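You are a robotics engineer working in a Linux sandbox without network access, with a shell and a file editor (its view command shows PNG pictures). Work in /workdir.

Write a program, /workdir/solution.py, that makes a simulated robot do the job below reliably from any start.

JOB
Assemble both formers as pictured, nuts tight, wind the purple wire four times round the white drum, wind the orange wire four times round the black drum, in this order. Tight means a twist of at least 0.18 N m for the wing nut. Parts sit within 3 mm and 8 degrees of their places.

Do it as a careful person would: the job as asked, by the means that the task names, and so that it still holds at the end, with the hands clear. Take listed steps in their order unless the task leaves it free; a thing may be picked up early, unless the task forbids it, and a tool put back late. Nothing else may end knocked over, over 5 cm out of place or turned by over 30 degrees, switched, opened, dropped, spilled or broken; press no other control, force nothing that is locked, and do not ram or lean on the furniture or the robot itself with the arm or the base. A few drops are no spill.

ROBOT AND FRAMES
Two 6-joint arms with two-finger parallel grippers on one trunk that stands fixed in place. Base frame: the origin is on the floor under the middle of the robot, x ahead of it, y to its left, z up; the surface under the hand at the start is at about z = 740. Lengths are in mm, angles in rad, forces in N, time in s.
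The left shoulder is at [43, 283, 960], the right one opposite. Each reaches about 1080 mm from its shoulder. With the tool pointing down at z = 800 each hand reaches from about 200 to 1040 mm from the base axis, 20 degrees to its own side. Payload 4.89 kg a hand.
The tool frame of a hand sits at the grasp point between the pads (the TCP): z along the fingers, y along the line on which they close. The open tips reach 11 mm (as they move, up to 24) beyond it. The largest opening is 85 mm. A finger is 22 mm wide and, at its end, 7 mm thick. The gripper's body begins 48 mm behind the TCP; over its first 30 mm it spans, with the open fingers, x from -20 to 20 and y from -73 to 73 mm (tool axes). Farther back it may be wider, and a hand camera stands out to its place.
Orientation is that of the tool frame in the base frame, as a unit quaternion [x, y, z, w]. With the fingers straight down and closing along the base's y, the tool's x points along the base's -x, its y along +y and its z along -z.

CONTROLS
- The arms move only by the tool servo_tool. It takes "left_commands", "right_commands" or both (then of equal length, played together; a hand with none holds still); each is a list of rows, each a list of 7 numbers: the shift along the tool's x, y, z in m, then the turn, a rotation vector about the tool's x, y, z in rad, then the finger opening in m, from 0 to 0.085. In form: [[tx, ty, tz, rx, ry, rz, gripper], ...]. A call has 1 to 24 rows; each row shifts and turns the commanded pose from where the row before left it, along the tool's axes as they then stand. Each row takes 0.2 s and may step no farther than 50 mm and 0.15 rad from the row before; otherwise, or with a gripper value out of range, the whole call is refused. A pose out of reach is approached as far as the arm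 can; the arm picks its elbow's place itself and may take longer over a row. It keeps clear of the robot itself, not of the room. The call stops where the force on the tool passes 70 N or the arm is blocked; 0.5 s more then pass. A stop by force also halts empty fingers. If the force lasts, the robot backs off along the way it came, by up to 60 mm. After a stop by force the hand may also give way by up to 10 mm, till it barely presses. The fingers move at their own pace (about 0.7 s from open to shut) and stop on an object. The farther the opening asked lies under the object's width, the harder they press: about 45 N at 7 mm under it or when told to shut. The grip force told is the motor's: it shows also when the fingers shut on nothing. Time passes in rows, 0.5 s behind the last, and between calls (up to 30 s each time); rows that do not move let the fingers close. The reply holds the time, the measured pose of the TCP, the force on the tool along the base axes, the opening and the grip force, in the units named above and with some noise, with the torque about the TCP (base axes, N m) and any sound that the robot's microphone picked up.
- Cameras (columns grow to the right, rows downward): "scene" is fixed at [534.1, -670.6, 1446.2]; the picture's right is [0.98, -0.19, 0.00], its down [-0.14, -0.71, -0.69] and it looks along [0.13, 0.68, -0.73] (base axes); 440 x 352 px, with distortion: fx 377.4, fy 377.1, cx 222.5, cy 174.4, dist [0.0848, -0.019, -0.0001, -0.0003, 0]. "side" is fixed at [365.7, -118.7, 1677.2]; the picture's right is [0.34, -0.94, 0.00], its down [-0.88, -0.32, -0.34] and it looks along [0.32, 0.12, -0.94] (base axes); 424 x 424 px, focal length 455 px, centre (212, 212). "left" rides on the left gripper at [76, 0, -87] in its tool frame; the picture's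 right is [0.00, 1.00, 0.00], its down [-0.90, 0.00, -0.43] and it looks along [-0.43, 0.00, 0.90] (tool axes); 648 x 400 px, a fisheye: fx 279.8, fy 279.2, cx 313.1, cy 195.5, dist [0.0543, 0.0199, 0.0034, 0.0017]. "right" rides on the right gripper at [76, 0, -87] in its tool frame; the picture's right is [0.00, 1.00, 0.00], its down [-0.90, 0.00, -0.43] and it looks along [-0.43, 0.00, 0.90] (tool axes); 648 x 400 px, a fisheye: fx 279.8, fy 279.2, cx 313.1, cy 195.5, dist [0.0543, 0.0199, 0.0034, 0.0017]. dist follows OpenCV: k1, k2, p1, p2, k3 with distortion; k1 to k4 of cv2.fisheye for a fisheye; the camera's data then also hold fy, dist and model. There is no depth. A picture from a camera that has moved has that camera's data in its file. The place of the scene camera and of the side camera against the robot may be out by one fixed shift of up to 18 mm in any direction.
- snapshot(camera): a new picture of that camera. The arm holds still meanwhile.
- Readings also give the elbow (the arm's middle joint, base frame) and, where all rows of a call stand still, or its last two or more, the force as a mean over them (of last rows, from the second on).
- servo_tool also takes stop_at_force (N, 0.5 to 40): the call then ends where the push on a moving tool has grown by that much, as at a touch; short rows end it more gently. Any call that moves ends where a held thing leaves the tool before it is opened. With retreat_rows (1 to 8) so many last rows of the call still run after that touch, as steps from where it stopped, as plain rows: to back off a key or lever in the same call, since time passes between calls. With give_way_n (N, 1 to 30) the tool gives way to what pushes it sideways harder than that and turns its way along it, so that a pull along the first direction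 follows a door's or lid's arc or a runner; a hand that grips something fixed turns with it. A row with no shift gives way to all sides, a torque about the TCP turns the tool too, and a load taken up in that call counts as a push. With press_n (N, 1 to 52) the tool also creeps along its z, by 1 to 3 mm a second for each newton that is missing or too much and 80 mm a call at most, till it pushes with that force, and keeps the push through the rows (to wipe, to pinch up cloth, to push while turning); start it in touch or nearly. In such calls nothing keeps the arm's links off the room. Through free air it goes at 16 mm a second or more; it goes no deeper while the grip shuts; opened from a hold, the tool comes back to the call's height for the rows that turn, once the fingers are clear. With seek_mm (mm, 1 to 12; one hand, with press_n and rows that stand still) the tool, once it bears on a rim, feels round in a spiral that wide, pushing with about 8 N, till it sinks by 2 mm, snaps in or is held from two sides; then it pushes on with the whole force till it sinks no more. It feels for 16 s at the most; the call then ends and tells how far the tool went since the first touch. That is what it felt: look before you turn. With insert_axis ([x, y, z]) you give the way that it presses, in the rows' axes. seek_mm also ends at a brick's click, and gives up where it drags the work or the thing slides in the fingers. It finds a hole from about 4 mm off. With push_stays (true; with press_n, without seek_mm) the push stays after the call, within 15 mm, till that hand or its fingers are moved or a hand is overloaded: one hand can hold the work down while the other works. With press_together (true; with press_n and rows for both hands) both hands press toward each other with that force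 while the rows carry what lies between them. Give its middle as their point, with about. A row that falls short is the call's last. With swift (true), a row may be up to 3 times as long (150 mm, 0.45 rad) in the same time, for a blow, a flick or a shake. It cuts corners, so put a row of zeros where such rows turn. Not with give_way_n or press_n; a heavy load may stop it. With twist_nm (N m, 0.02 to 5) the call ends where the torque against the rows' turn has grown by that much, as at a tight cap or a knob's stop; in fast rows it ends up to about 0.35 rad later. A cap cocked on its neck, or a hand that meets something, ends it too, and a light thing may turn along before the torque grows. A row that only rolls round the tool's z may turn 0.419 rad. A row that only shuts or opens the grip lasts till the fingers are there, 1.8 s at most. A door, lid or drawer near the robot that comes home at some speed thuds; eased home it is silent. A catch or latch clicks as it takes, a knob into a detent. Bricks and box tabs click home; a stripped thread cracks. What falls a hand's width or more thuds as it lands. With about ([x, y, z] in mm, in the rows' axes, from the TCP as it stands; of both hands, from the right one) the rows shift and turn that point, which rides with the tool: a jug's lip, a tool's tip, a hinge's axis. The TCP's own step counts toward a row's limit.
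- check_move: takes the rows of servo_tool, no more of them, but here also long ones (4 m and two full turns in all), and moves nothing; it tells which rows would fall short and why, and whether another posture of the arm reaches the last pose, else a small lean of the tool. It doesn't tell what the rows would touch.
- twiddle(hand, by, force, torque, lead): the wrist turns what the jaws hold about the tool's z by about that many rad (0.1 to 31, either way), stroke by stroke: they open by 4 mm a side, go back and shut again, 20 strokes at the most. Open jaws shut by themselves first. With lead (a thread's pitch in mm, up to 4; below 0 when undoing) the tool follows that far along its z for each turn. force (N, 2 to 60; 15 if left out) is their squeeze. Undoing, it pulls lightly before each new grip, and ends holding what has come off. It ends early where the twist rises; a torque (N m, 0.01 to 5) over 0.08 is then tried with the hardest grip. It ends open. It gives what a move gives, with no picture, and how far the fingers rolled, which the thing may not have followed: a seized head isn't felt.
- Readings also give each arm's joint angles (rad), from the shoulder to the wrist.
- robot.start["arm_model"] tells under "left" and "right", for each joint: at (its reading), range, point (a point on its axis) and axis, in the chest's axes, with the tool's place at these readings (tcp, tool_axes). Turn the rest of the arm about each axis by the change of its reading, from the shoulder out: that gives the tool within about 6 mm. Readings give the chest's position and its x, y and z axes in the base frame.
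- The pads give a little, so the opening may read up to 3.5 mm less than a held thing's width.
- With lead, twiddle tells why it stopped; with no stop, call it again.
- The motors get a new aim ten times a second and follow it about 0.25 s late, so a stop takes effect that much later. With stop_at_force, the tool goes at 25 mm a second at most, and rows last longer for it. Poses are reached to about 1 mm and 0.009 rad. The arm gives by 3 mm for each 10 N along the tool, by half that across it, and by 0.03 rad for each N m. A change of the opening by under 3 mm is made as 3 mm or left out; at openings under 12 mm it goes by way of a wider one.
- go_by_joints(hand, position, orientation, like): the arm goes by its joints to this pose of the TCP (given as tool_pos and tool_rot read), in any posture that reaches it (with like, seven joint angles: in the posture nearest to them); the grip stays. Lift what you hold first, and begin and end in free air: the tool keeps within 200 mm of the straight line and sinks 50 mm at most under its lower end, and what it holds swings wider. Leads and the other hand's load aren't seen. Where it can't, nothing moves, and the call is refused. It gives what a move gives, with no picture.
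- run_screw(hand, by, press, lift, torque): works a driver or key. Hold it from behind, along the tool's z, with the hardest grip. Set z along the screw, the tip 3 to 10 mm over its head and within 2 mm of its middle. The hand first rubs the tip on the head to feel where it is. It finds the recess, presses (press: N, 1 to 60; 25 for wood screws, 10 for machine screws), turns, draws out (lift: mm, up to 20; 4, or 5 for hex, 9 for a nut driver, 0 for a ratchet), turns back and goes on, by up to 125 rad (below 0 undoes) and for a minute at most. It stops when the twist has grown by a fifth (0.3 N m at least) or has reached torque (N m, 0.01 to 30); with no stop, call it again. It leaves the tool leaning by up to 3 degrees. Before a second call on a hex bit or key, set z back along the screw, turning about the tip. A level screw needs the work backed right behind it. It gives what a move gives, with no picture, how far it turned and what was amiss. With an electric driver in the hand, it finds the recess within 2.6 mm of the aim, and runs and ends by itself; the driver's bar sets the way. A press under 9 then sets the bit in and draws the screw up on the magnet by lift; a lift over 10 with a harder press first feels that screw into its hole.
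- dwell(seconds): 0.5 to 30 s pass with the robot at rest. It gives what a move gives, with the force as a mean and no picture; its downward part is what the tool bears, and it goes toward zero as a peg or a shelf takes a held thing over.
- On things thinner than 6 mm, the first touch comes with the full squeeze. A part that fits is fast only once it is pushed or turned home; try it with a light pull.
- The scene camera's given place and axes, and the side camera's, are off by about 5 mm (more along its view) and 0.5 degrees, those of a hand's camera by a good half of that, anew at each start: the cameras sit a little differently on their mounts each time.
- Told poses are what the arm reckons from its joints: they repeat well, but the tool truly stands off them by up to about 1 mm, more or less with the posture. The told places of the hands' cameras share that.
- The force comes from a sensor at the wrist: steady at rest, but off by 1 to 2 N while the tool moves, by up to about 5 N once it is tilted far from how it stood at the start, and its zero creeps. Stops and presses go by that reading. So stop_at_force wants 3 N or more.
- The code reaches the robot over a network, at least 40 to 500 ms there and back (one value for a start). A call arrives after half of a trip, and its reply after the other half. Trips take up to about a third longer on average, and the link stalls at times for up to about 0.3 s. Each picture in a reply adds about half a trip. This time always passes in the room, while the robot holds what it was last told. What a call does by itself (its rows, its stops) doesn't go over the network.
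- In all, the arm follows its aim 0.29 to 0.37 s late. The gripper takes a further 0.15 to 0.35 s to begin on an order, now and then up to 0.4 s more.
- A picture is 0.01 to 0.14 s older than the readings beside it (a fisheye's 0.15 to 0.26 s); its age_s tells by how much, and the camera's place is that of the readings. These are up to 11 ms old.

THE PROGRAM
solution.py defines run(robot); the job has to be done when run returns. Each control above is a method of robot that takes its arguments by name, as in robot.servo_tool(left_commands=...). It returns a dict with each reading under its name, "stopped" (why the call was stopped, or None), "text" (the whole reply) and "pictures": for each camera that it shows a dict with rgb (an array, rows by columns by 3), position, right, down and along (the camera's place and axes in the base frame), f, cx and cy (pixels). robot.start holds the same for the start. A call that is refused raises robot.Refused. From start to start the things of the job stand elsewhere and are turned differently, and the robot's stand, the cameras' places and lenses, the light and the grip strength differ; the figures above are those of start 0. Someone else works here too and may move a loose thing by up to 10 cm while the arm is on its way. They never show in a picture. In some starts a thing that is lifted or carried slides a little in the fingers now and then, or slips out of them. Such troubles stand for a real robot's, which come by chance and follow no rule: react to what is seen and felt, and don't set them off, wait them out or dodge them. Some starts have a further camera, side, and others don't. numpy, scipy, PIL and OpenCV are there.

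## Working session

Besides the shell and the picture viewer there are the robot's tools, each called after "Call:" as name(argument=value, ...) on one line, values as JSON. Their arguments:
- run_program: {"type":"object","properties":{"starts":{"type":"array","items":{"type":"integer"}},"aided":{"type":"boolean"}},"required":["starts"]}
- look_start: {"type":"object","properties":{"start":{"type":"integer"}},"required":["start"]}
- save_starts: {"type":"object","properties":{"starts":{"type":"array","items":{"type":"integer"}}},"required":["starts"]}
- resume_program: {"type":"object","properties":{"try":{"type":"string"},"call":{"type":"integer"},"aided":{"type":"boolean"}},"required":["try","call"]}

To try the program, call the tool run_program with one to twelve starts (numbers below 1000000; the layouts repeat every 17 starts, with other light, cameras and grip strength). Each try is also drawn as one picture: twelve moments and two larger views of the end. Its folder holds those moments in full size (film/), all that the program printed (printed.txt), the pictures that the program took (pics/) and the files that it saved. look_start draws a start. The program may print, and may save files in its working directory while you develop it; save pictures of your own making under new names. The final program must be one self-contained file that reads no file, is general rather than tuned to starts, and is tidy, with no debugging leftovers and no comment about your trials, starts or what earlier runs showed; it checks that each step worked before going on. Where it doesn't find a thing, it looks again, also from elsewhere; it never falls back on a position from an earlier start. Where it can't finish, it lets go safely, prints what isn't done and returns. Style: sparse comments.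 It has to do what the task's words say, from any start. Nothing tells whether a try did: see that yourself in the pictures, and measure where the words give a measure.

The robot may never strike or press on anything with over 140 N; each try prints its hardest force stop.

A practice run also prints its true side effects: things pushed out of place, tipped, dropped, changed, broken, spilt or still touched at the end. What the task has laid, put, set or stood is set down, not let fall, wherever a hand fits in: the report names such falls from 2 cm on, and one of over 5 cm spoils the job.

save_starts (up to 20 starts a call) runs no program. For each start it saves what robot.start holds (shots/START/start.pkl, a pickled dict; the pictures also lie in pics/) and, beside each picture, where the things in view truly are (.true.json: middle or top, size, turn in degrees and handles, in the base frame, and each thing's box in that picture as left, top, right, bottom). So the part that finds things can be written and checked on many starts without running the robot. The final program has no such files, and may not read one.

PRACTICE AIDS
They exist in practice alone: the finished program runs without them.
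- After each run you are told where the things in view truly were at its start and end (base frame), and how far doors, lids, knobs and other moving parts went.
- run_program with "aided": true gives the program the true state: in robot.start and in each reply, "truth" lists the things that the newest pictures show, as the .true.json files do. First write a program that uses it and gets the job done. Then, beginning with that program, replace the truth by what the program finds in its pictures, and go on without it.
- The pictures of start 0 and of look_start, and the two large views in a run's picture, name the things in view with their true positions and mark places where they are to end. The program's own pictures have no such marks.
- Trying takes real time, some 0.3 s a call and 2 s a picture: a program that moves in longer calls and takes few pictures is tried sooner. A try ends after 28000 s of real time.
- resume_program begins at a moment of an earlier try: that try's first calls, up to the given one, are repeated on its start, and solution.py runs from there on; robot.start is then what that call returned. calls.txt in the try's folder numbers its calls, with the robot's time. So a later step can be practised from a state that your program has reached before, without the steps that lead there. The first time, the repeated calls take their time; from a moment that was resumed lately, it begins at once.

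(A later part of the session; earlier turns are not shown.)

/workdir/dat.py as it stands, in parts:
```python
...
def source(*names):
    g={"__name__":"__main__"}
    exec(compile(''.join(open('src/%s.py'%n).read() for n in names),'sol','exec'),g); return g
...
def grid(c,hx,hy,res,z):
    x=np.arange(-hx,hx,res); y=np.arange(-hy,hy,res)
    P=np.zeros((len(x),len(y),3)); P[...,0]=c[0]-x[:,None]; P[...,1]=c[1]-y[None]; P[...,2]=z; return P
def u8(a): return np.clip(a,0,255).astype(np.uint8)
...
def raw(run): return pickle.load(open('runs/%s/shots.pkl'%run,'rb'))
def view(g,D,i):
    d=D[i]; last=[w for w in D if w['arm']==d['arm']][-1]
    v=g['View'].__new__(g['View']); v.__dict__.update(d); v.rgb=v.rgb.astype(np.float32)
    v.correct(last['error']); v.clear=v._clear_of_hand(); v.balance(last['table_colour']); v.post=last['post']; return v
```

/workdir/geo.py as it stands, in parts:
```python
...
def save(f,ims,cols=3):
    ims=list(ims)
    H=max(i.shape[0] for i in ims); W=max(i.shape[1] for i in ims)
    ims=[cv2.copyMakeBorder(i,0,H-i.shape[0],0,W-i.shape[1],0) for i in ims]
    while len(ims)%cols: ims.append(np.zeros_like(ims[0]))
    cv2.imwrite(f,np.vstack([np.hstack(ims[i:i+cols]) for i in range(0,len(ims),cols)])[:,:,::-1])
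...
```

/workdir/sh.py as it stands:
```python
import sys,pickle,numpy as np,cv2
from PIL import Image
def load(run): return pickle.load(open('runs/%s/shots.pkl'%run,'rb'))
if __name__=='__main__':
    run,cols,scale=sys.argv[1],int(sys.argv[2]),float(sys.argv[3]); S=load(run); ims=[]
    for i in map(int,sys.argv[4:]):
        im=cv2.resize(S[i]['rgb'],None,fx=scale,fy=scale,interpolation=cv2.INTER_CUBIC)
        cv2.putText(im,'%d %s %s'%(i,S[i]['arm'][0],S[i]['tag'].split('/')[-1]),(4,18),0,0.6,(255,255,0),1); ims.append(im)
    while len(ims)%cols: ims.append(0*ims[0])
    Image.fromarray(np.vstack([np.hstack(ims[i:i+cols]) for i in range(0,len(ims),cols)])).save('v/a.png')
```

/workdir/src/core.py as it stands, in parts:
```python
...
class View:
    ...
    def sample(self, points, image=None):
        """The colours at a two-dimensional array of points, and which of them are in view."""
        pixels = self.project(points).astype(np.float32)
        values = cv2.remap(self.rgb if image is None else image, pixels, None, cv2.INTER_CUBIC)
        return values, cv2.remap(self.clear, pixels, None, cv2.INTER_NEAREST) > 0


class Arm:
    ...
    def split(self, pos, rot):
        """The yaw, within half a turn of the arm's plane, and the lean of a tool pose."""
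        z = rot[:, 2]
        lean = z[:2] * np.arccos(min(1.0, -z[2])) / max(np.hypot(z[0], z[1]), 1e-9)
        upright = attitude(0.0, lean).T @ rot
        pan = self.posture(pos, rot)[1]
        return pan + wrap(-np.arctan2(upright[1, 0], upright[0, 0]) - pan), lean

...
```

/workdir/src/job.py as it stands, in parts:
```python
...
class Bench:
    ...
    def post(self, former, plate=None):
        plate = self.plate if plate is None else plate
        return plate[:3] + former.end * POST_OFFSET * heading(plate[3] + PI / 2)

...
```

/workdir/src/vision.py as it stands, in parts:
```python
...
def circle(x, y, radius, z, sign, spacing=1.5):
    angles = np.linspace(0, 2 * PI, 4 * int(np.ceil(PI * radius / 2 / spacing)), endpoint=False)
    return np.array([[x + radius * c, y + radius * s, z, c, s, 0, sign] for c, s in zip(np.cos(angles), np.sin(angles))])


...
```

View /workdir/runs/040_start48/film.png

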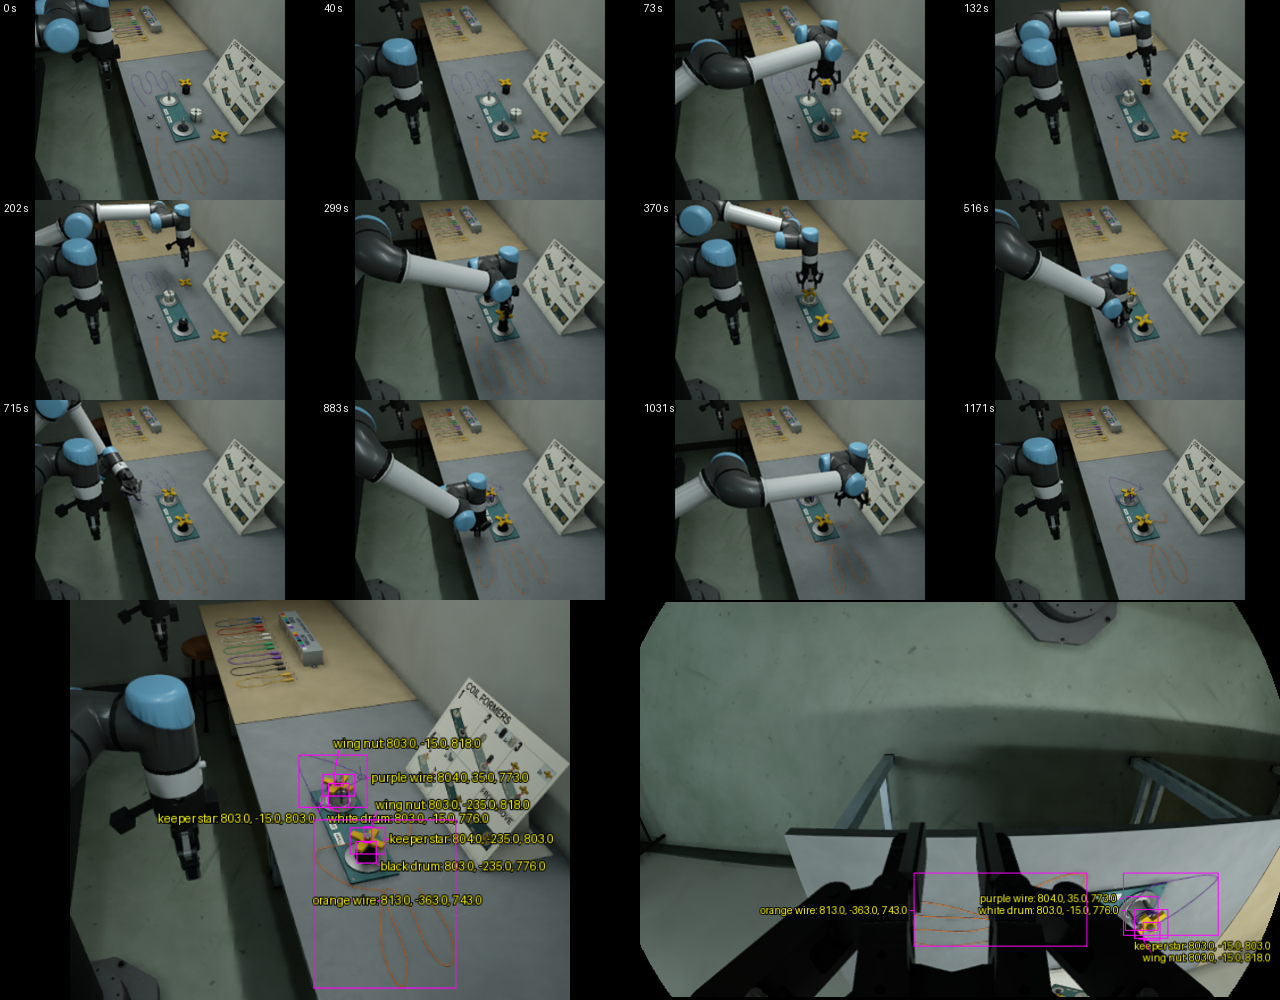

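```bash
cd /workdir && awk '/> run\(/{n++} n>=2' runs/040_start48/log.txt | cut -c1-175 | head -130
```

```text
 833.8 > run()
 833.8   > end_in_reach()
 833.8     > find_end()
 837.9          #400 l servo15  -> [ 430.8  429.6 1020.7] gap 85.2 F [ 0.3  0.4 -1. ] tz 0.01  
 840.5          #401 r servo8  -> [ 747.1 -314.4 1024.9] gap 85.2 F [-1.1  1.   0.4] tz 0.01  
 841.6          #402 r dwell  -> [ 746.8 -314.7 1025.1] gap 85.2 F [-1.4  0.4  0.5] tz 0.00  
 841.6        picture 45
 841.6       > line_near(view, [ 675.46 -234.7   739.58], [260, 400])
 841.6       < line_near = arr(717, 3)[ 680.14 -235.35  740.86]
 841.6     < find_end = arr(717, 3)[ 680.14 -235.35  740.86]
 841.6     > draw_closer(arr(717, 3)[ 680.14 -235.35  740.86])
 841.6       > pinch(right, arr(717, 3)[ 680.14 -235.35  740.86])
 846.0          #404 r servo14  -> [ 665.9 -284.9  889.5] gap 85.2 F [-1.4  0.6  1.5] tz 0.02  
 847.0          #405 r servo1  -> [ 665.  -284.5  850.3] gap 85.2 F [-0.5  0.7  0.8] tz 0.01  
 848.2          #406 r dwell  -> [ 665.  -284.5  850.3] gap 85.2 F [-0.9  0.5  0.6] tz 0.02  
 848.2        picture 46
 848.2         > line_near(view, [ 680.14 -235.35  740.86], [170, 170])
 848.2         < line_near = arr(90, 3)[ 679.06 -235.18  740.86]
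 850.5          #408 r servo2  -> [ 665.3 -283.4  781.4] gap 13.6 F [-1.4  0.6  1.2] tz 0.01  
 851.9          #409 r servo3 {'stop_at_force': 5.0} -> [ 665.3 -283.4  769.6] gap 13.6 F [-1.6  0.5  1.3] tz 0.01  
 854.4          #410 r servo11 {'stop_at_force': 3.0} -> [ 665.6 -283.5  764.7] gap 13.6 F [-1.1  0.6  1.9] tz 0.01 stopped in row 9 (right hand): the force on the tool change
 855.4          #411 r servo1  -> [ 665.6 -283.5  764.6] gap 13.6 F [-1.2  0.7  3.4] tz 0.00  
 856.9          #412 r servo1  -> [ 666.  -283.5  764.4] gap 0.4 F [-0.5  0.5  5.5] tz 0.01  
 858.9          #413 r servo6  -> [ 678.2 -239.8  766.4] gap 0.0 F [-0.9 -0.1  0.8] tz 0.00  
 860.6          #414 r servo1  -> [ 678.  -239.9  766.4] gap 20.0 F [-0.9  0.4  0.1] tz 0.00  
 860.6     > find_end()
 862.4          #415 r servo5  -> [ 677.7 -240.7  889.9] gap 20.0 F [-1.3  1.2  0.3] tz 0.00  
 866.1          #416 r servo14  -> [ 746.  -315.1 1025.1] gap 85.2 F [-1.   1.6  0.5] tz -0.01  
 867.3          #417 r dwell  -> [ 746.1 -315.2 1025.1] gap 85.2 F [-0.7  1.5  0.5] tz -0.01  
 867.3        picture 47
 867.3       > line_near(view, [ 675.46 -234.7   739.58], [260, 400])
 867.3       < line_near = arr(718, 3)[ 695.88 -193.26  740.86]
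 867.3     < find_end = arr(718, 3)[ 695.88 -193.26  740.86]
 867.3     > draw_closer(arr(718, 3)[ 695.88 -193.26  740.86])
 867.3       > pinch(right, arr(718, 3)[ 695.88 -193.26  740.86])
 871.7          #419 r servo14  -> [ 679.8 -242.   889.8] gap 85.2 F [-1.1  0.7  0.9] tz 0.01  
 872.7          #420 r servo1  -> [ 679.4 -241.5  849. ] gap 85.2 F [-0.8  0.8  0.5] tz 0.01  
 873.9          #421 r dwell  -> [ 679.3 -241.6  849.3] gap 85.2 F [-0.9  0.9  1.1] tz 0.02  
 873.9        picture 48
 873.9         > line_near(view, [ 695.88 -193.26  740.86], [170, 170])
 873.9         < line_near = arr(91, 3)[ 693.82 -193.09  740.86]
 876.2          #423 r servo2  -> [ 678.9 -241.1  782.5] gap 14.4 F [-0.9  1.1  0.5] tz 0.01  
 877.6          #424 r servo3 {'stop_at_force': 5.0} -> [ 678.9 -241.4  769.4] gap 14.4 F [-1.2  0.9  0.7] tz 0.01  
 880.0          #425 r servo11 {'stop_at_force': 3.0} -> [ 678.9 -241.4  764.6] gap 14.4 F [-1.3  0.9  1.4] tz 0.01 stopped in row 8 (right hand): the force on the tool change
 881.1          #426 r servo1  -> [ 679.  -241.4  764.5] gap 14.4 F [-2.3  0.8  5.3] tz 0.03  
 882.5          #427 r servo1  -> [ 679.4 -241.7  764.2] gap 1.2 F [-0.1  0.6  4.8] tz 0.01  
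 884.6          #428 r servo6  -> [ 691.8 -198.5  766. ] gap 1.2 F [-1.2  0.6  0.1] tz 0.01  
 886.0          #429 r servo1  -> [ 691.7 -198.5  765.7] gap 20.0 F [-1.3  1.   0.2] tz 0.01  
 886.0     > find_end()
 887.9          #430 r servo5  -> [ 691.6 -198.8  890.2] gap 20.0 F [-1.   0.9 -0.5] tz -0.01  
 891.5          #431 r servo14  -> [ 746.8 -314.  1024.4] gap 85.2 F [-0.8  1.2 -0.3] tz 0.01  
 892.7          #432 r dwell  -> [ 746.8 -313.9 1024.4] gap 85.2 F [-0.8  1.3 -0.2] tz 0.00  
 892.7        picture 49
 892.7       > line_near(view, [ 675.46 -234.7   739.58], [260, 400])
 892.7       < line_near = arr(720, 3)[ 709.21 -150.37  740.86]
 892.7     < find_end = arr(720, 3)[ 709.21 -150.37  740.86]
 892.7   < end_in_reach = arr(720, 3)[ 709.21 -150.37  740.86]
 892.7   > hand_over(arr(720, 3)[ 709.21 -150.37  740.86])
 892.7     > pinch(left, arr(720, 3)[ 709.21 -150.37  740.86])
 896.1          #434 r servo9  -> [ 430.1 -430.9 1021.3] gap 85.2 F [-1.3  0.7 -0.2] tz 0.00  
 900.4          #435 l servo17  -> [ 692.5 -197.8  886.8] gap 85.2 F [ 0.2  0.4 -0.6] tz 0.01  
 901.4          #436 l servo1  -> [ 693.4 -199.6  851.3] gap 85.2 F [ 0.5  0.2 -0.3] tz 0.02  
 902.6          #437 l dwell  -> [ 693.8 -199.3  850.4] gap 85.2 F [-0.3  0.  -0.1] tz 0.02  
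 902.6        picture 50
 902.6       > line_near(view, [ 709.21 -150.37  740.86], [170, 170])
 902.6       < line_near = arr(91, 3)[ 706.83 -153.    740.86]
 904.8          #439 l servo2  -> [ 690.7 -201.3  782. ] gap 14.4 F [ 0.  -0.1 -0.6] tz 0.02  
 906.4          #440 l servo3 {'stop_at_force': 5.0} -> [ 690.9 -201.3  769.3] gap 14.4 F [ 0.9 -0.3 -0.7] tz 0.02  
 908.9          #441 l servo11 {'stop_at_force': 3.0} -> [ 690.8 -201.1  764.4] gap 14.4 F [ 0.2 -0.8  0.2] tz 0.01 stopped in row 9 (left hand): the force on the tool changed
 910.0          #442 l servo1  -> [ 690.8 -201.1  764.4] gap 14.4 F [ 0.3 -0.5  1.9] tz 0.02  
 911.6          #443 l servo1  -> [ 690.4 -201.2  764.1] gap 1.2 F [-1.   0.4  4.6] tz 0.02  
 917.3          #444 l servo24  -> [ 652.7 -174.8  847. ] gap 1.2 F [ 0.3 -0.2  0.4] tz 0.00  
 918.4          #445 l servo1  -> [ 652.9 -175.1  847.5] gap 0.8 F [ 0.3  0.3 -0.6] tz 0.00  
 919.6          #446 l dwell  -> [ 652.9 -175.   847.4] gap 0.8 F [ 1.   0.2 -0.4] tz 0.00  
 919.6        picture 51
 922.9          #448 r servo11  -> [ 574.3 -369.5  905.2] gap 30.4 F [-0.1  0.1  1.5] tz 0.00  
 924.5          #449 r servo4  -> [ 614.3 -267.7  833.8] gap 30.4 F [-0.3  0.4  1.7] tz -0.03  
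 926.7          #450 r servo2  -> [ 637.7 -214.4  828.8] gap 30.4 F [-0.3  0.2  1.9] tz -0.02  
 929.3          #451 r servo1  -> [ 636.9 -213.1  828.7] gap 0.0 F [ 0.  -0.2  1.3] tz 0.02  
 930.8          #452 l servo1  -> [ 652.9 -175.   847.3] gap 24.4 F [-0.3 -0.1 -0.3] tz 0.01  
 932.0          #453 l servo2  -> [ 652.4 -174.8  926.6] gap 24.4 F [ 0.5  0.1 -0.9] tz 0.00  
 936.3          #454 l servo16  -> [ 428.7  429.4 1019.4] gap 24.4 F [ 0.1  0.7 -0.8] tz 0.01  
 936.3   > carry_round()
 939.8          #455 r servo13  -> [ 711.3 -196.9  803.7] gap 0.0 F [-1.1  0.6  0.6] tz 0.02  
 940.8          #456 r servo1  -> [ 711.2 -197.1  803.8] gap 0.0 F [-1.4  0.9  0.8] tz 0.01  
 940.8     > wind_to(0.58)
 944.9          #457 r servo16  -> [ 891.1 -269.3  804.5] gap 0.0 F [-0.7  1.9  0.2] tz 0.00  
 948.9          #458 r servo16  -> [ 886.  -279.3  804.5] gap 0.0 F [-0.6  0.7 -0.1] tz 0.00  
 948.9     > check_lead()
 950.1          #459 r dwell  -> [ 886.  -279.3  804.5] gap 0.0 F [-0.8  0.3  0.3] tz 0.00  
 950.1        picture 52
 950.1     ! check_lead: Trouble('the orange wire is not in the fingers')
 950.1   ! carry_round: Trouble('the orange wire is not in the fingers')
 950.1   > let_go()
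 952.0          #461 r servo1  -> [ 886.  -279.3  804.5] gap 24.0 F [-0.8  0.9  0. ] tz 0.01  
 953.7          #462 r servo4  -> [ 886.  -279.2  889.2] gap 24.0 F [-1.2  0.9  0. ] tz -0.01  
 953.7   > end_in_reach()
 953.7     > find_end()
 955.5          #463 r servo5  -> [ 745.9 -315.  1025. ] gap 85.2 F [-1.   0.4  0. ] tz 0.01  
 956.7          #464 r dwell  -> [ 746.3 -314.1 1025.8] gap 85.2 F [-0.7  0.5  0. ] tz 0.00  
 956.7        picture 53
 956.7       > line_near(view, [ 675.46 -234.7   739.58], [260, 400])
 959.0          #466 r servo3  -> [ 691.4 -234.5  946.4] gap 85.2 F [-0.6 -0.1  0.3] tz 0.00  
 960.2          #467 r dwell  -> [ 691.5 -234.8  946.5] gap 85.2 F [-0.5  0.5  0.6] tz 0.01  
 960.2        picture 54
 960.2       > line_near(view, [ 675.46 -234.7   739.58], [260, 400])
 960.2       < line_near = arr(383, 3)[ 614.05 -123.28  740.86]
 960.2     < find_end = arr(383, 3)[ 614.05 -123.28  740.86]
 960.2   < end_in_reach = arr(383, 3)[ 614.05 -123.28  740.86]
 960.2   > hand_over(arr(383, 3)[ 614.05 -123.28  740.86])
 960.2     > pinch(left, arr(383, 3)[ 614.05 -123.28  740.86])
 963.5          #469 r servo8  -> [ 429.7 -429.5 1020.2] gap 85.2 F [-1.   1.1  0.1] tz -0.01  
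 967.7          #470 l servo16  -> [ 651.8 -157.6  889.4] gap 85.2 F [ 0.1  0.6 -1.2] tz 0.01  
 968.7          #471 l servo1  -> [ 652.7 -157.5  849.6] gap 85.2 F [ 0.2  0.8 -0.3] tz 0.02  
 969.9          #472 l dwell  -> [ 652.7 -157.5  849.5] gap 85.2 F [ 0.2  0.  -0.9] tz 0.02  
 969.9        picture 55
 969.9       > line_near(view, [ 614.05 -123.28  740.86], [170, 170])
 969.9       < line_near = arr(101, 3)[ 614.62 -129.87  740.86]
 972.2          #474 l servo2  -> [ 654.6 -161.7  782.1] gap 14.0 F [ 0.1 -0.1 -0.9] tz 0.01  
 973.6          #475 l servo3 {'stop_at_force': 5.0} -> [ 654.6 -162.   770. ] gap 14.0 F [ 0.   0.2 -0.8] tz 0.02  
 976.0          #476 l servo12 {'stop_at_force': 3.0} -> [ 654.6 -161.7  764.6] gap 14.0 F [0.5 0.8 0. ] tz 0.01 stopped in row 8 (left hand): the force on the tool changed by
 977.0          #477 l servo1  -> [ 654.6 -161.7  764.6] gap 14.0 F [-0.2  0.8  2.4] tz 0.01  
 978.7          #478 l servo1  -> [ 654.4 -162.   764.3] gap 0.8 F [ 0.  -1.2  1.8] tz 0.00  
 981.9          #479 l servo12  -> [ 652.8 -174.2  846.1] gap 0.8 F [-0.3 -0.3 -0.9] tz 0.01  
 983.0          #480 l servo1  -> [ 652.5 -175.1  847.1] gap 0.8 F [ 0.1  0.7 -0.9] tz 0.00  
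 984.2          #481 l dwell  -> [ 652.6 -175.1  847.2] gap 0.8 F [-0.1  0.7 -0.8] tz 0.01  
 984.2        picture 56
 987.5          #483 r servo11  -> [ 573.9 -369.1  904.8] gap 29.6 F [0.1 0.1 1.4] tz 0.03  
 989.1          #484 r servo4  -> [ 614.3 -267.   834.1] gap 29.6 F [ 0.  -0.3  1.8] tz 0.02  
 990.4          #485 r servo2  -> [ 636.6 -213.7  829.3] gap 29.6 F [-0.4 -0.7  2.2] tz 0.00  
```

```bash
cd /workdir && python sh.py 040_start48 3 0.85 49 50 51 52 53 54 55 56 57; awk '/> run\(/{n++} n>=2' runs/040_start48/log.txt | cut -c1-175 | sed -n '130,260p' | grep -E '!|picture|< line|passed|hand_over'
```

```text
1012.9        picture 57
1012.9     ! check_lead: Trouble('the orange wire is not in the fingers')
1012.9   ! carry_round: Trouble('the orange wire is not in the fingers')
1019.5        picture 58
1019.5       < line_near = arr(48, 3)[ 868.06 -210.27  740.86]
1024.6        picture 59
1024.6         < line_near = arr(107, 3)[ 971.46 -191.79  740.86]
1032.1        picture 60
1032.1         < line_near = arr(102, 3)[ 962.63 -195.78  740.86]
1051.9        picture 61
1055.2        picture 62
1055.2       < line_near = arr(39, 3)[ 811.11 -263.4   740.86]
1062.3        picture 63
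1062.3         < line_near = arr(122, 3)[ 794.14 -209.63  740.86]
1070.8        picture 64
1070.8         < line_near = arr(51, 3)[ 745.61 -301.03  740.86]
1079.2        picture 65
1079.2         < line_near = arr(54, 3)[ 781.32 -225.31  740.86]
1082.7          #538 r servo11  -> [ 772.  -230.1  815.2] gap 14.4 F [-5.7  1.4  2.7] tz -0.01 stopped in row 10 (right hand): the force on the tool passed its limit 
1082.7       ! pinch: Trouble('the right hand was stopped: stopped in row 10 (right hand): the force on the tool passed its limit at 115 N (the readings are from after the sto
1082.7     ! draw_closer: Trouble('the right hand was stopped: stopped in row 10 (right hand): the force on the tool passed its limit at 115 N (the readings are from after the
1082.7   ! end_in_reach: Trouble('the right hand was stopped: stopped in row 10 (right hand): the force on the tool passed its limit at 115 N (the readings are from after the 
1089.2        picture 66
1092.7        picture 67
1092.7       < line_near = arr(378, 3)[ 827.95 -183.7   740.86]
1101.0        picture 68
1101.0         < line_near = arr(61, 3)[ 737.49 -298.23  740.86]
1111.8        picture 69
1111.8         < line_near = arr(63, 3)[ 822.16 -194.57  740.86]
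1122.5        picture 70
1122.5         < line_near = arr(59, 3)[ 751.85 -305.75  740.86]
1126.6          #563 r servo24  -> [ 788.1 -217.1  832.5] gap 14.0 F [-3.   5.4  1.8] tz 0.04 stopped in row 14 (right hand): the force on the tool passed its limit 
1126.6       ! pinch: Trouble('the right hand was stopped: stopped in row 14 (right hand): the force on the tool passed its limit at 82 N (the readings are from after the stop
1126.6     ! draw_closer: Trouble('the right hand was stopped: stopped in row 14 (right hand): the force on the tool passed its limit at 82 N (the readings are from after the 
1126.6   ! end_in_reach: Trouble('the right hand was stopped: stopped in row 14 (right hand): the force on the tool passed its limit at 82 N (the readings are from after the s
```

View /workdir/v/a.png

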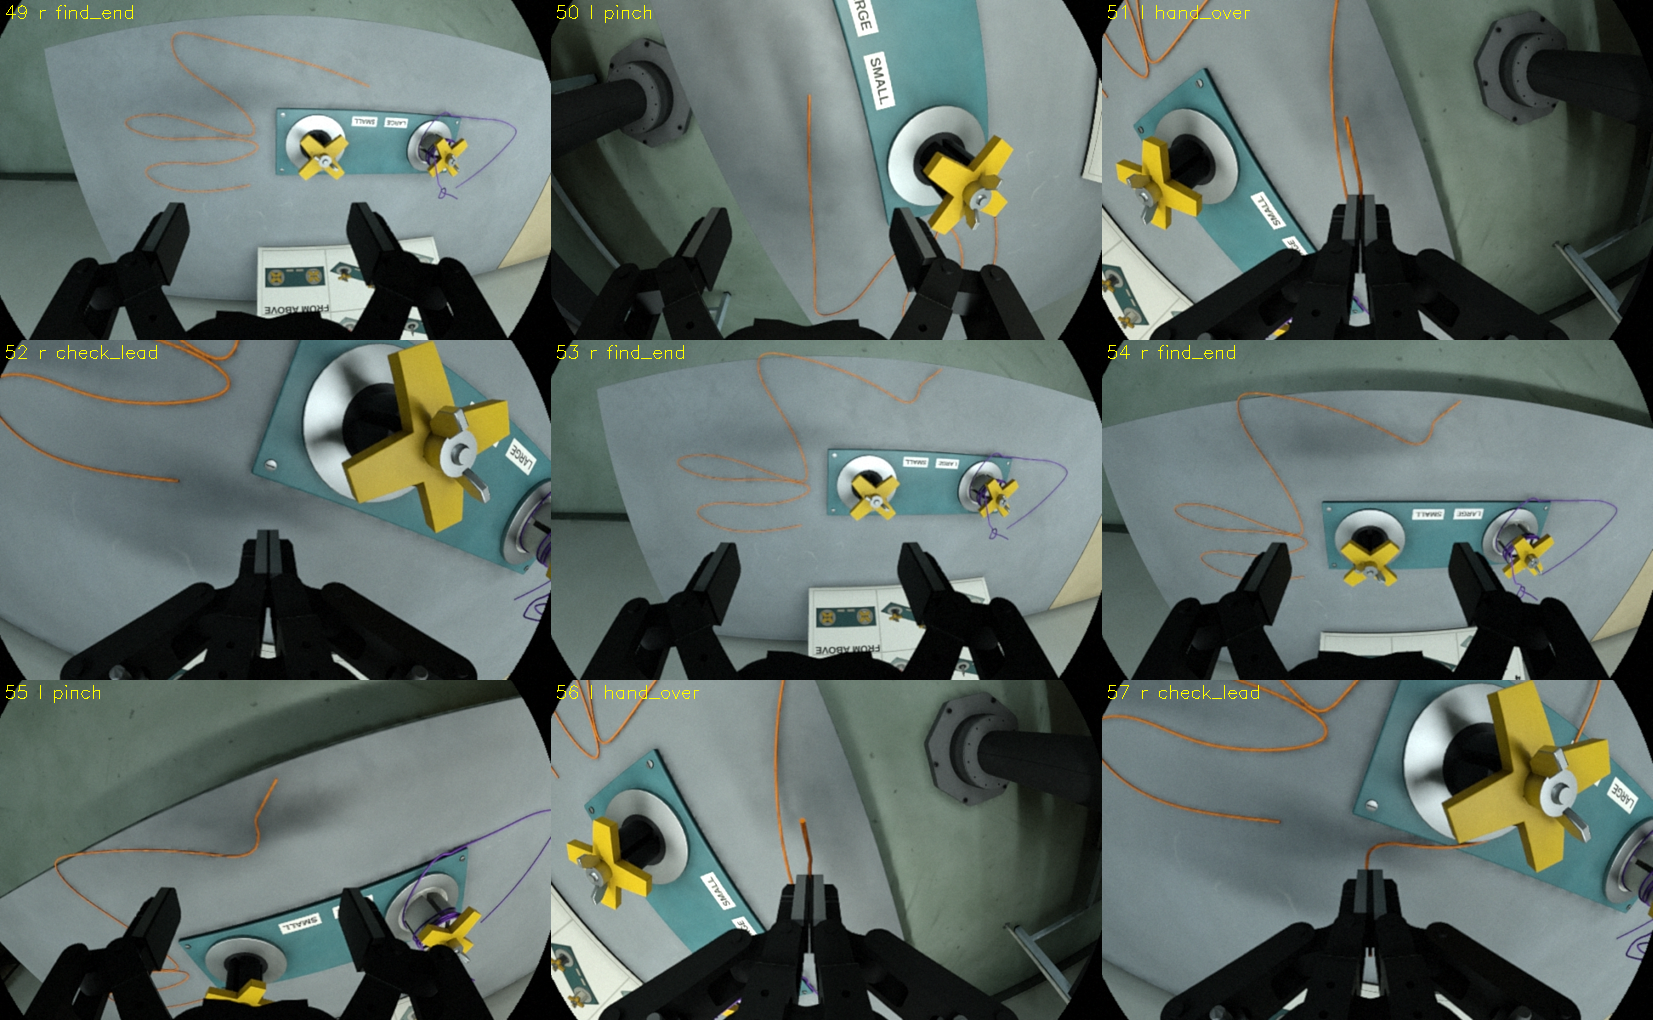

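```bash
cd /workdir && cat > tg.py <<'E'
"""tg.py TAG x0 y0 w h scale cols RUN...: crops of all pictures with that tag"""
import sys,sh,cv2,numpy as np
from PIL import Image
tag=sys.argv[1]; x0,y0,w,h=map(int,sys.argv[2:6]); sc=float(sys.argv[6]); cols=int(sys.argv[7]); ims=[]
for run in sys.argv[8:]:
    for i,d in enumerate(sh.load(run)):
        if d['tag'].split('/')[-1]==tag:
            im=cv2.resize((255*(d['rgb'][y0:y0+h,x0:x0+w]/255.)**0.8).astype(np.uint8),None,fx=sc,fy=sc,interpolation=cv2.INTER_CUBIC)
            cv2.putText(im,'%s:%d'%(run.split('start')[1],i),(4,16),0,0.5,(255,255,0),1); ims.append(im)
while len(ims)%cols: ims.append(0*ims[0])
Image.fromarray(np.vstack([np.hstack(ims[i:i+cols]) for i in range(0,len(ims),cols)])).save('v/%s.png'%tag)
E
R="040_start35 040_start37 040_start39 040_start48"; python tg.py hand_over 263 100 100 160 3 5 $R; python tg.py check_coil 213 40 200 200 2 4 $R; python tg.py check_lead 130 60 360 220 0.75 6 $R
```

```text
(no output)
```

View /workdir/v/hand_over.png

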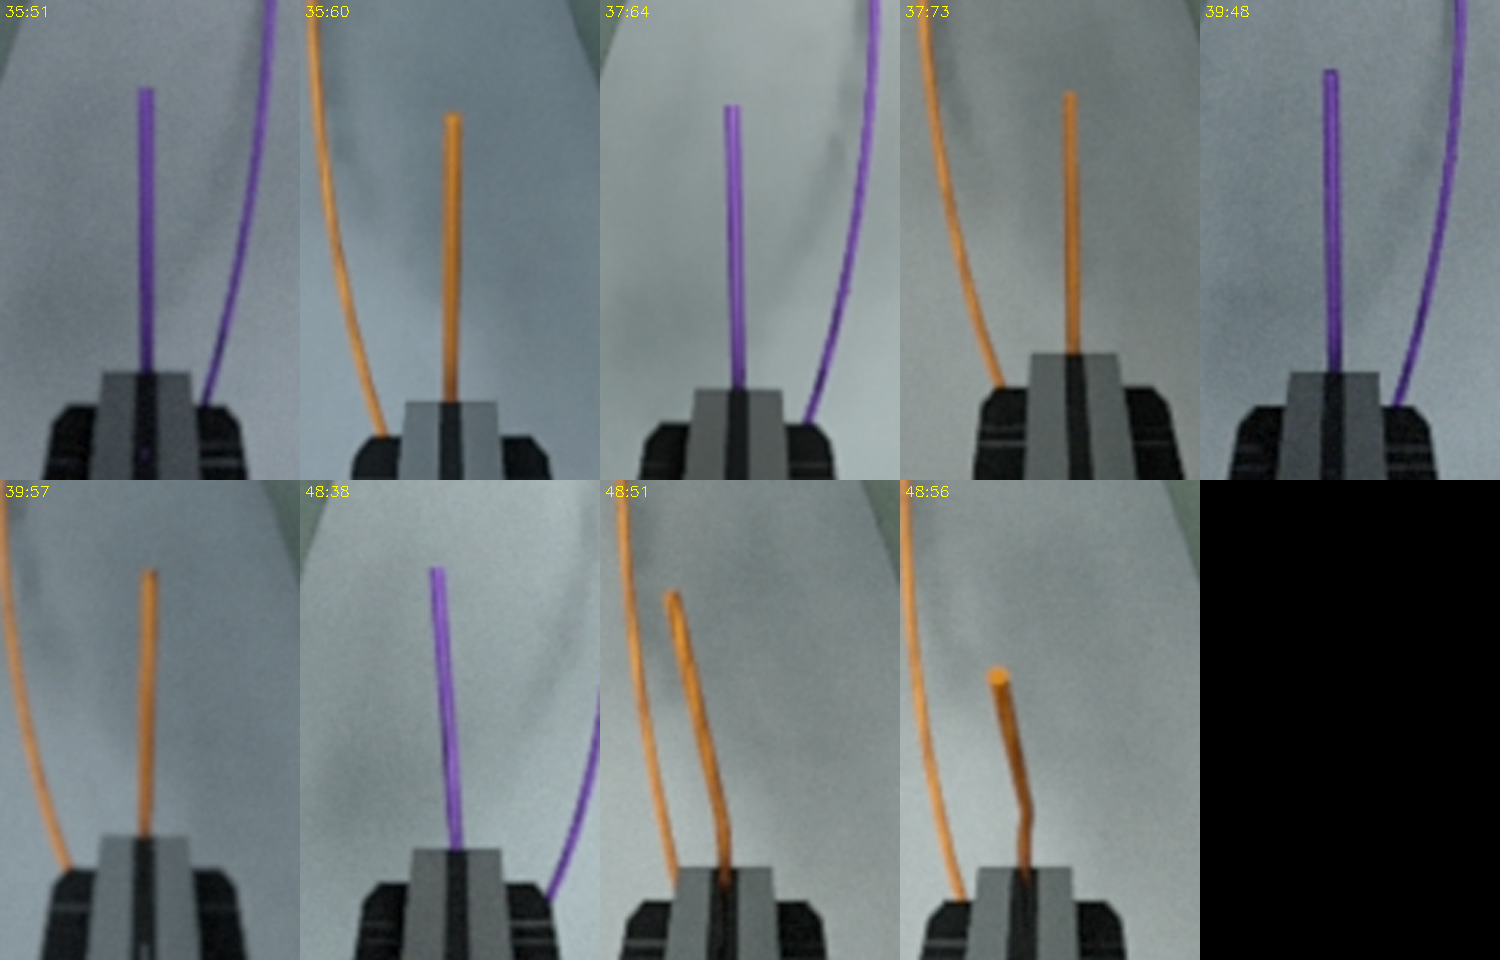

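View /workdir/v/check_coil.png

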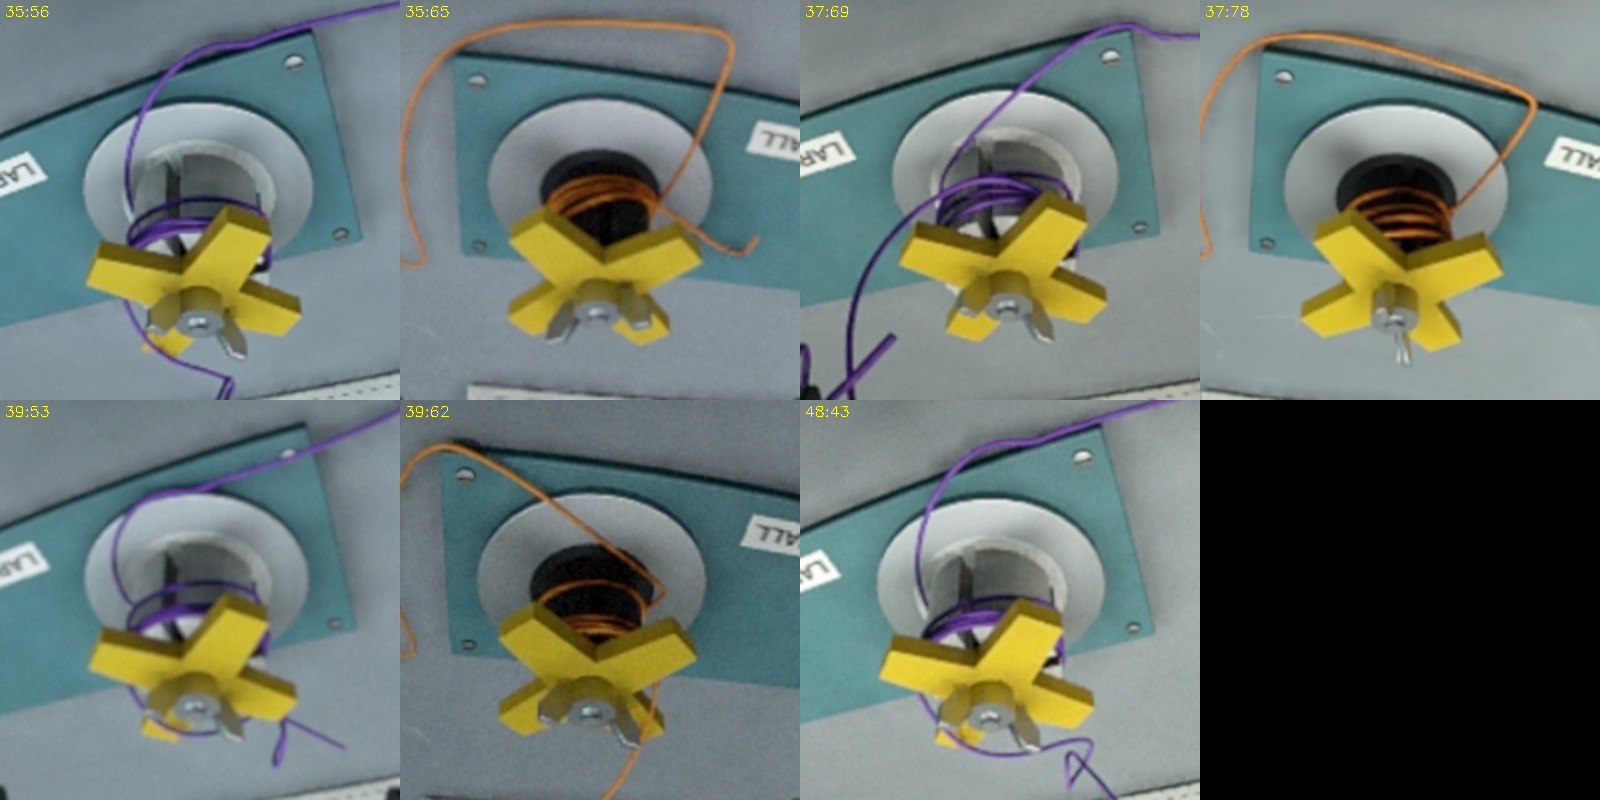

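View /workdir/v/check_lead.png

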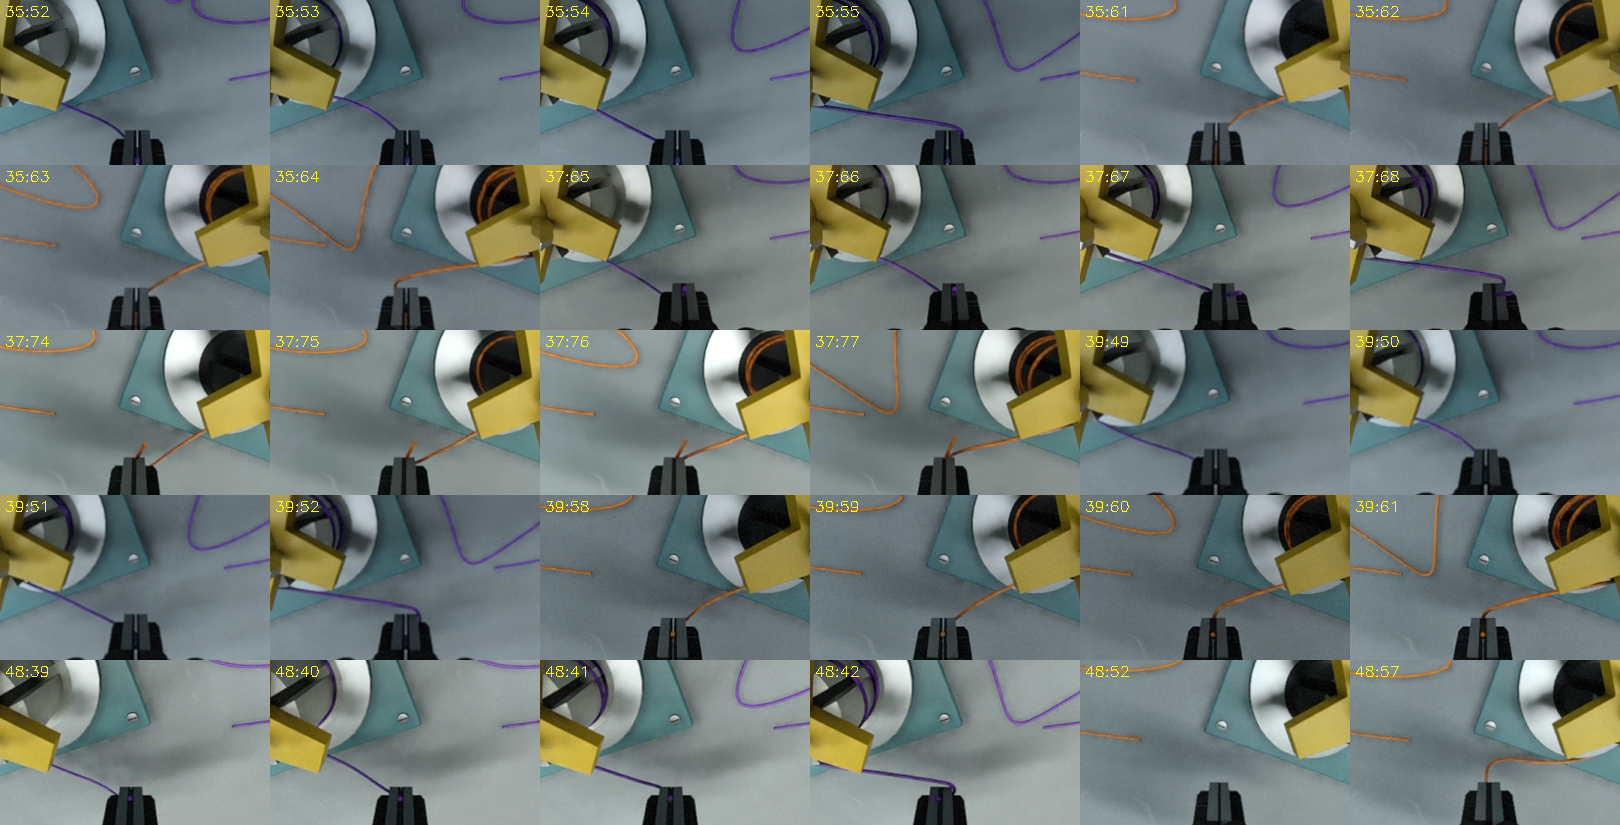

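```bash
cd /workdir && cat > top.py <<'E'
"""top.py TAG RUN...: plan views (x up, y left) at coil height round the post"""
import sys
from dat import *
from PIL import Image
g=source('core','vision','job'); ims=[]
for run in sys.argv[2:]:
    D=raw(run)
    for i,d in enumerate(D):
        if d['tag'].split('/')[-1]==sys.argv[1]:
            v=view(g,D,i); p=np.array(v.post[0 if d['arm']=='left' else 1])
            im=u8(255*(v.sample(grid(p,130,130,0.65,p[2]+32))[0].clip(0)/255.)**0.75)
            cv2.circle(im,(200,200),int((27 if d['arm']=='left' else 21)/0.65),(0,255,0),1)
            cv2.putText(im,'%s:%d'%(run.split('start')[1],i),(4,16),0,0.5,(255,255,0),1); ims.append(im)
while len(ims)%4: ims.append(0*ims[0])
Image.fromarray(np.vstack([np.hstack(ims[i:i+4]) for i in range(0,len(ims),4)])).save('v/top.png')
E
python top.py run 040_start35 040_start37 040_start39 040_start48; for s in 35 37 39; do echo $s; awk '/> wind_to\(3.58/{f=1} /> check_coil/{f=0} f' runs/040_start$s/log.txt | grep '#' | sed 's/.*F \[//; s/\].*//' | awk '{printf "%.0f ", sqrt($1*$1+$2*$2+$3*$3)} END{print ""}'; done
```

```text
35
4 4 4 4 5 5 7 6 8 7 7 7 7 7 8 8 4 7 7 7 6 6 7 7 7 6 6 7 7 4 3 1 26 3 3 3 4 3 3 3 4 4 2 2 1 2 2 2 2 1 2 2 2 2 3 3 4 3 3 2 1 1 1 2 1 1 
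37
6 5 5 5 5 5 6 6 5 5 4 5 6 6 9 8 4 7 7 7 8 7 7 7 6 6 7 8 6 4 5 2 30 3 3 3 3 4 4 3 4 4 4 4 4 2 3 3 3 2 2 3 4 4 4 5 5 6 6 5 5 4 2 3 1 1 
39
4 5 5 6 8 8 8 6 8 6 6 5 5 4 7 7 3 6 7 10 9 10 13 13 10 8 6 6 5 2 2 1 15 3 2 1 1 3 2 2 3 3 4 3 3 2 2 2 3 1 2 3 3 3 3 4 3 4 4 3 3 4 3 2 1 15 
```

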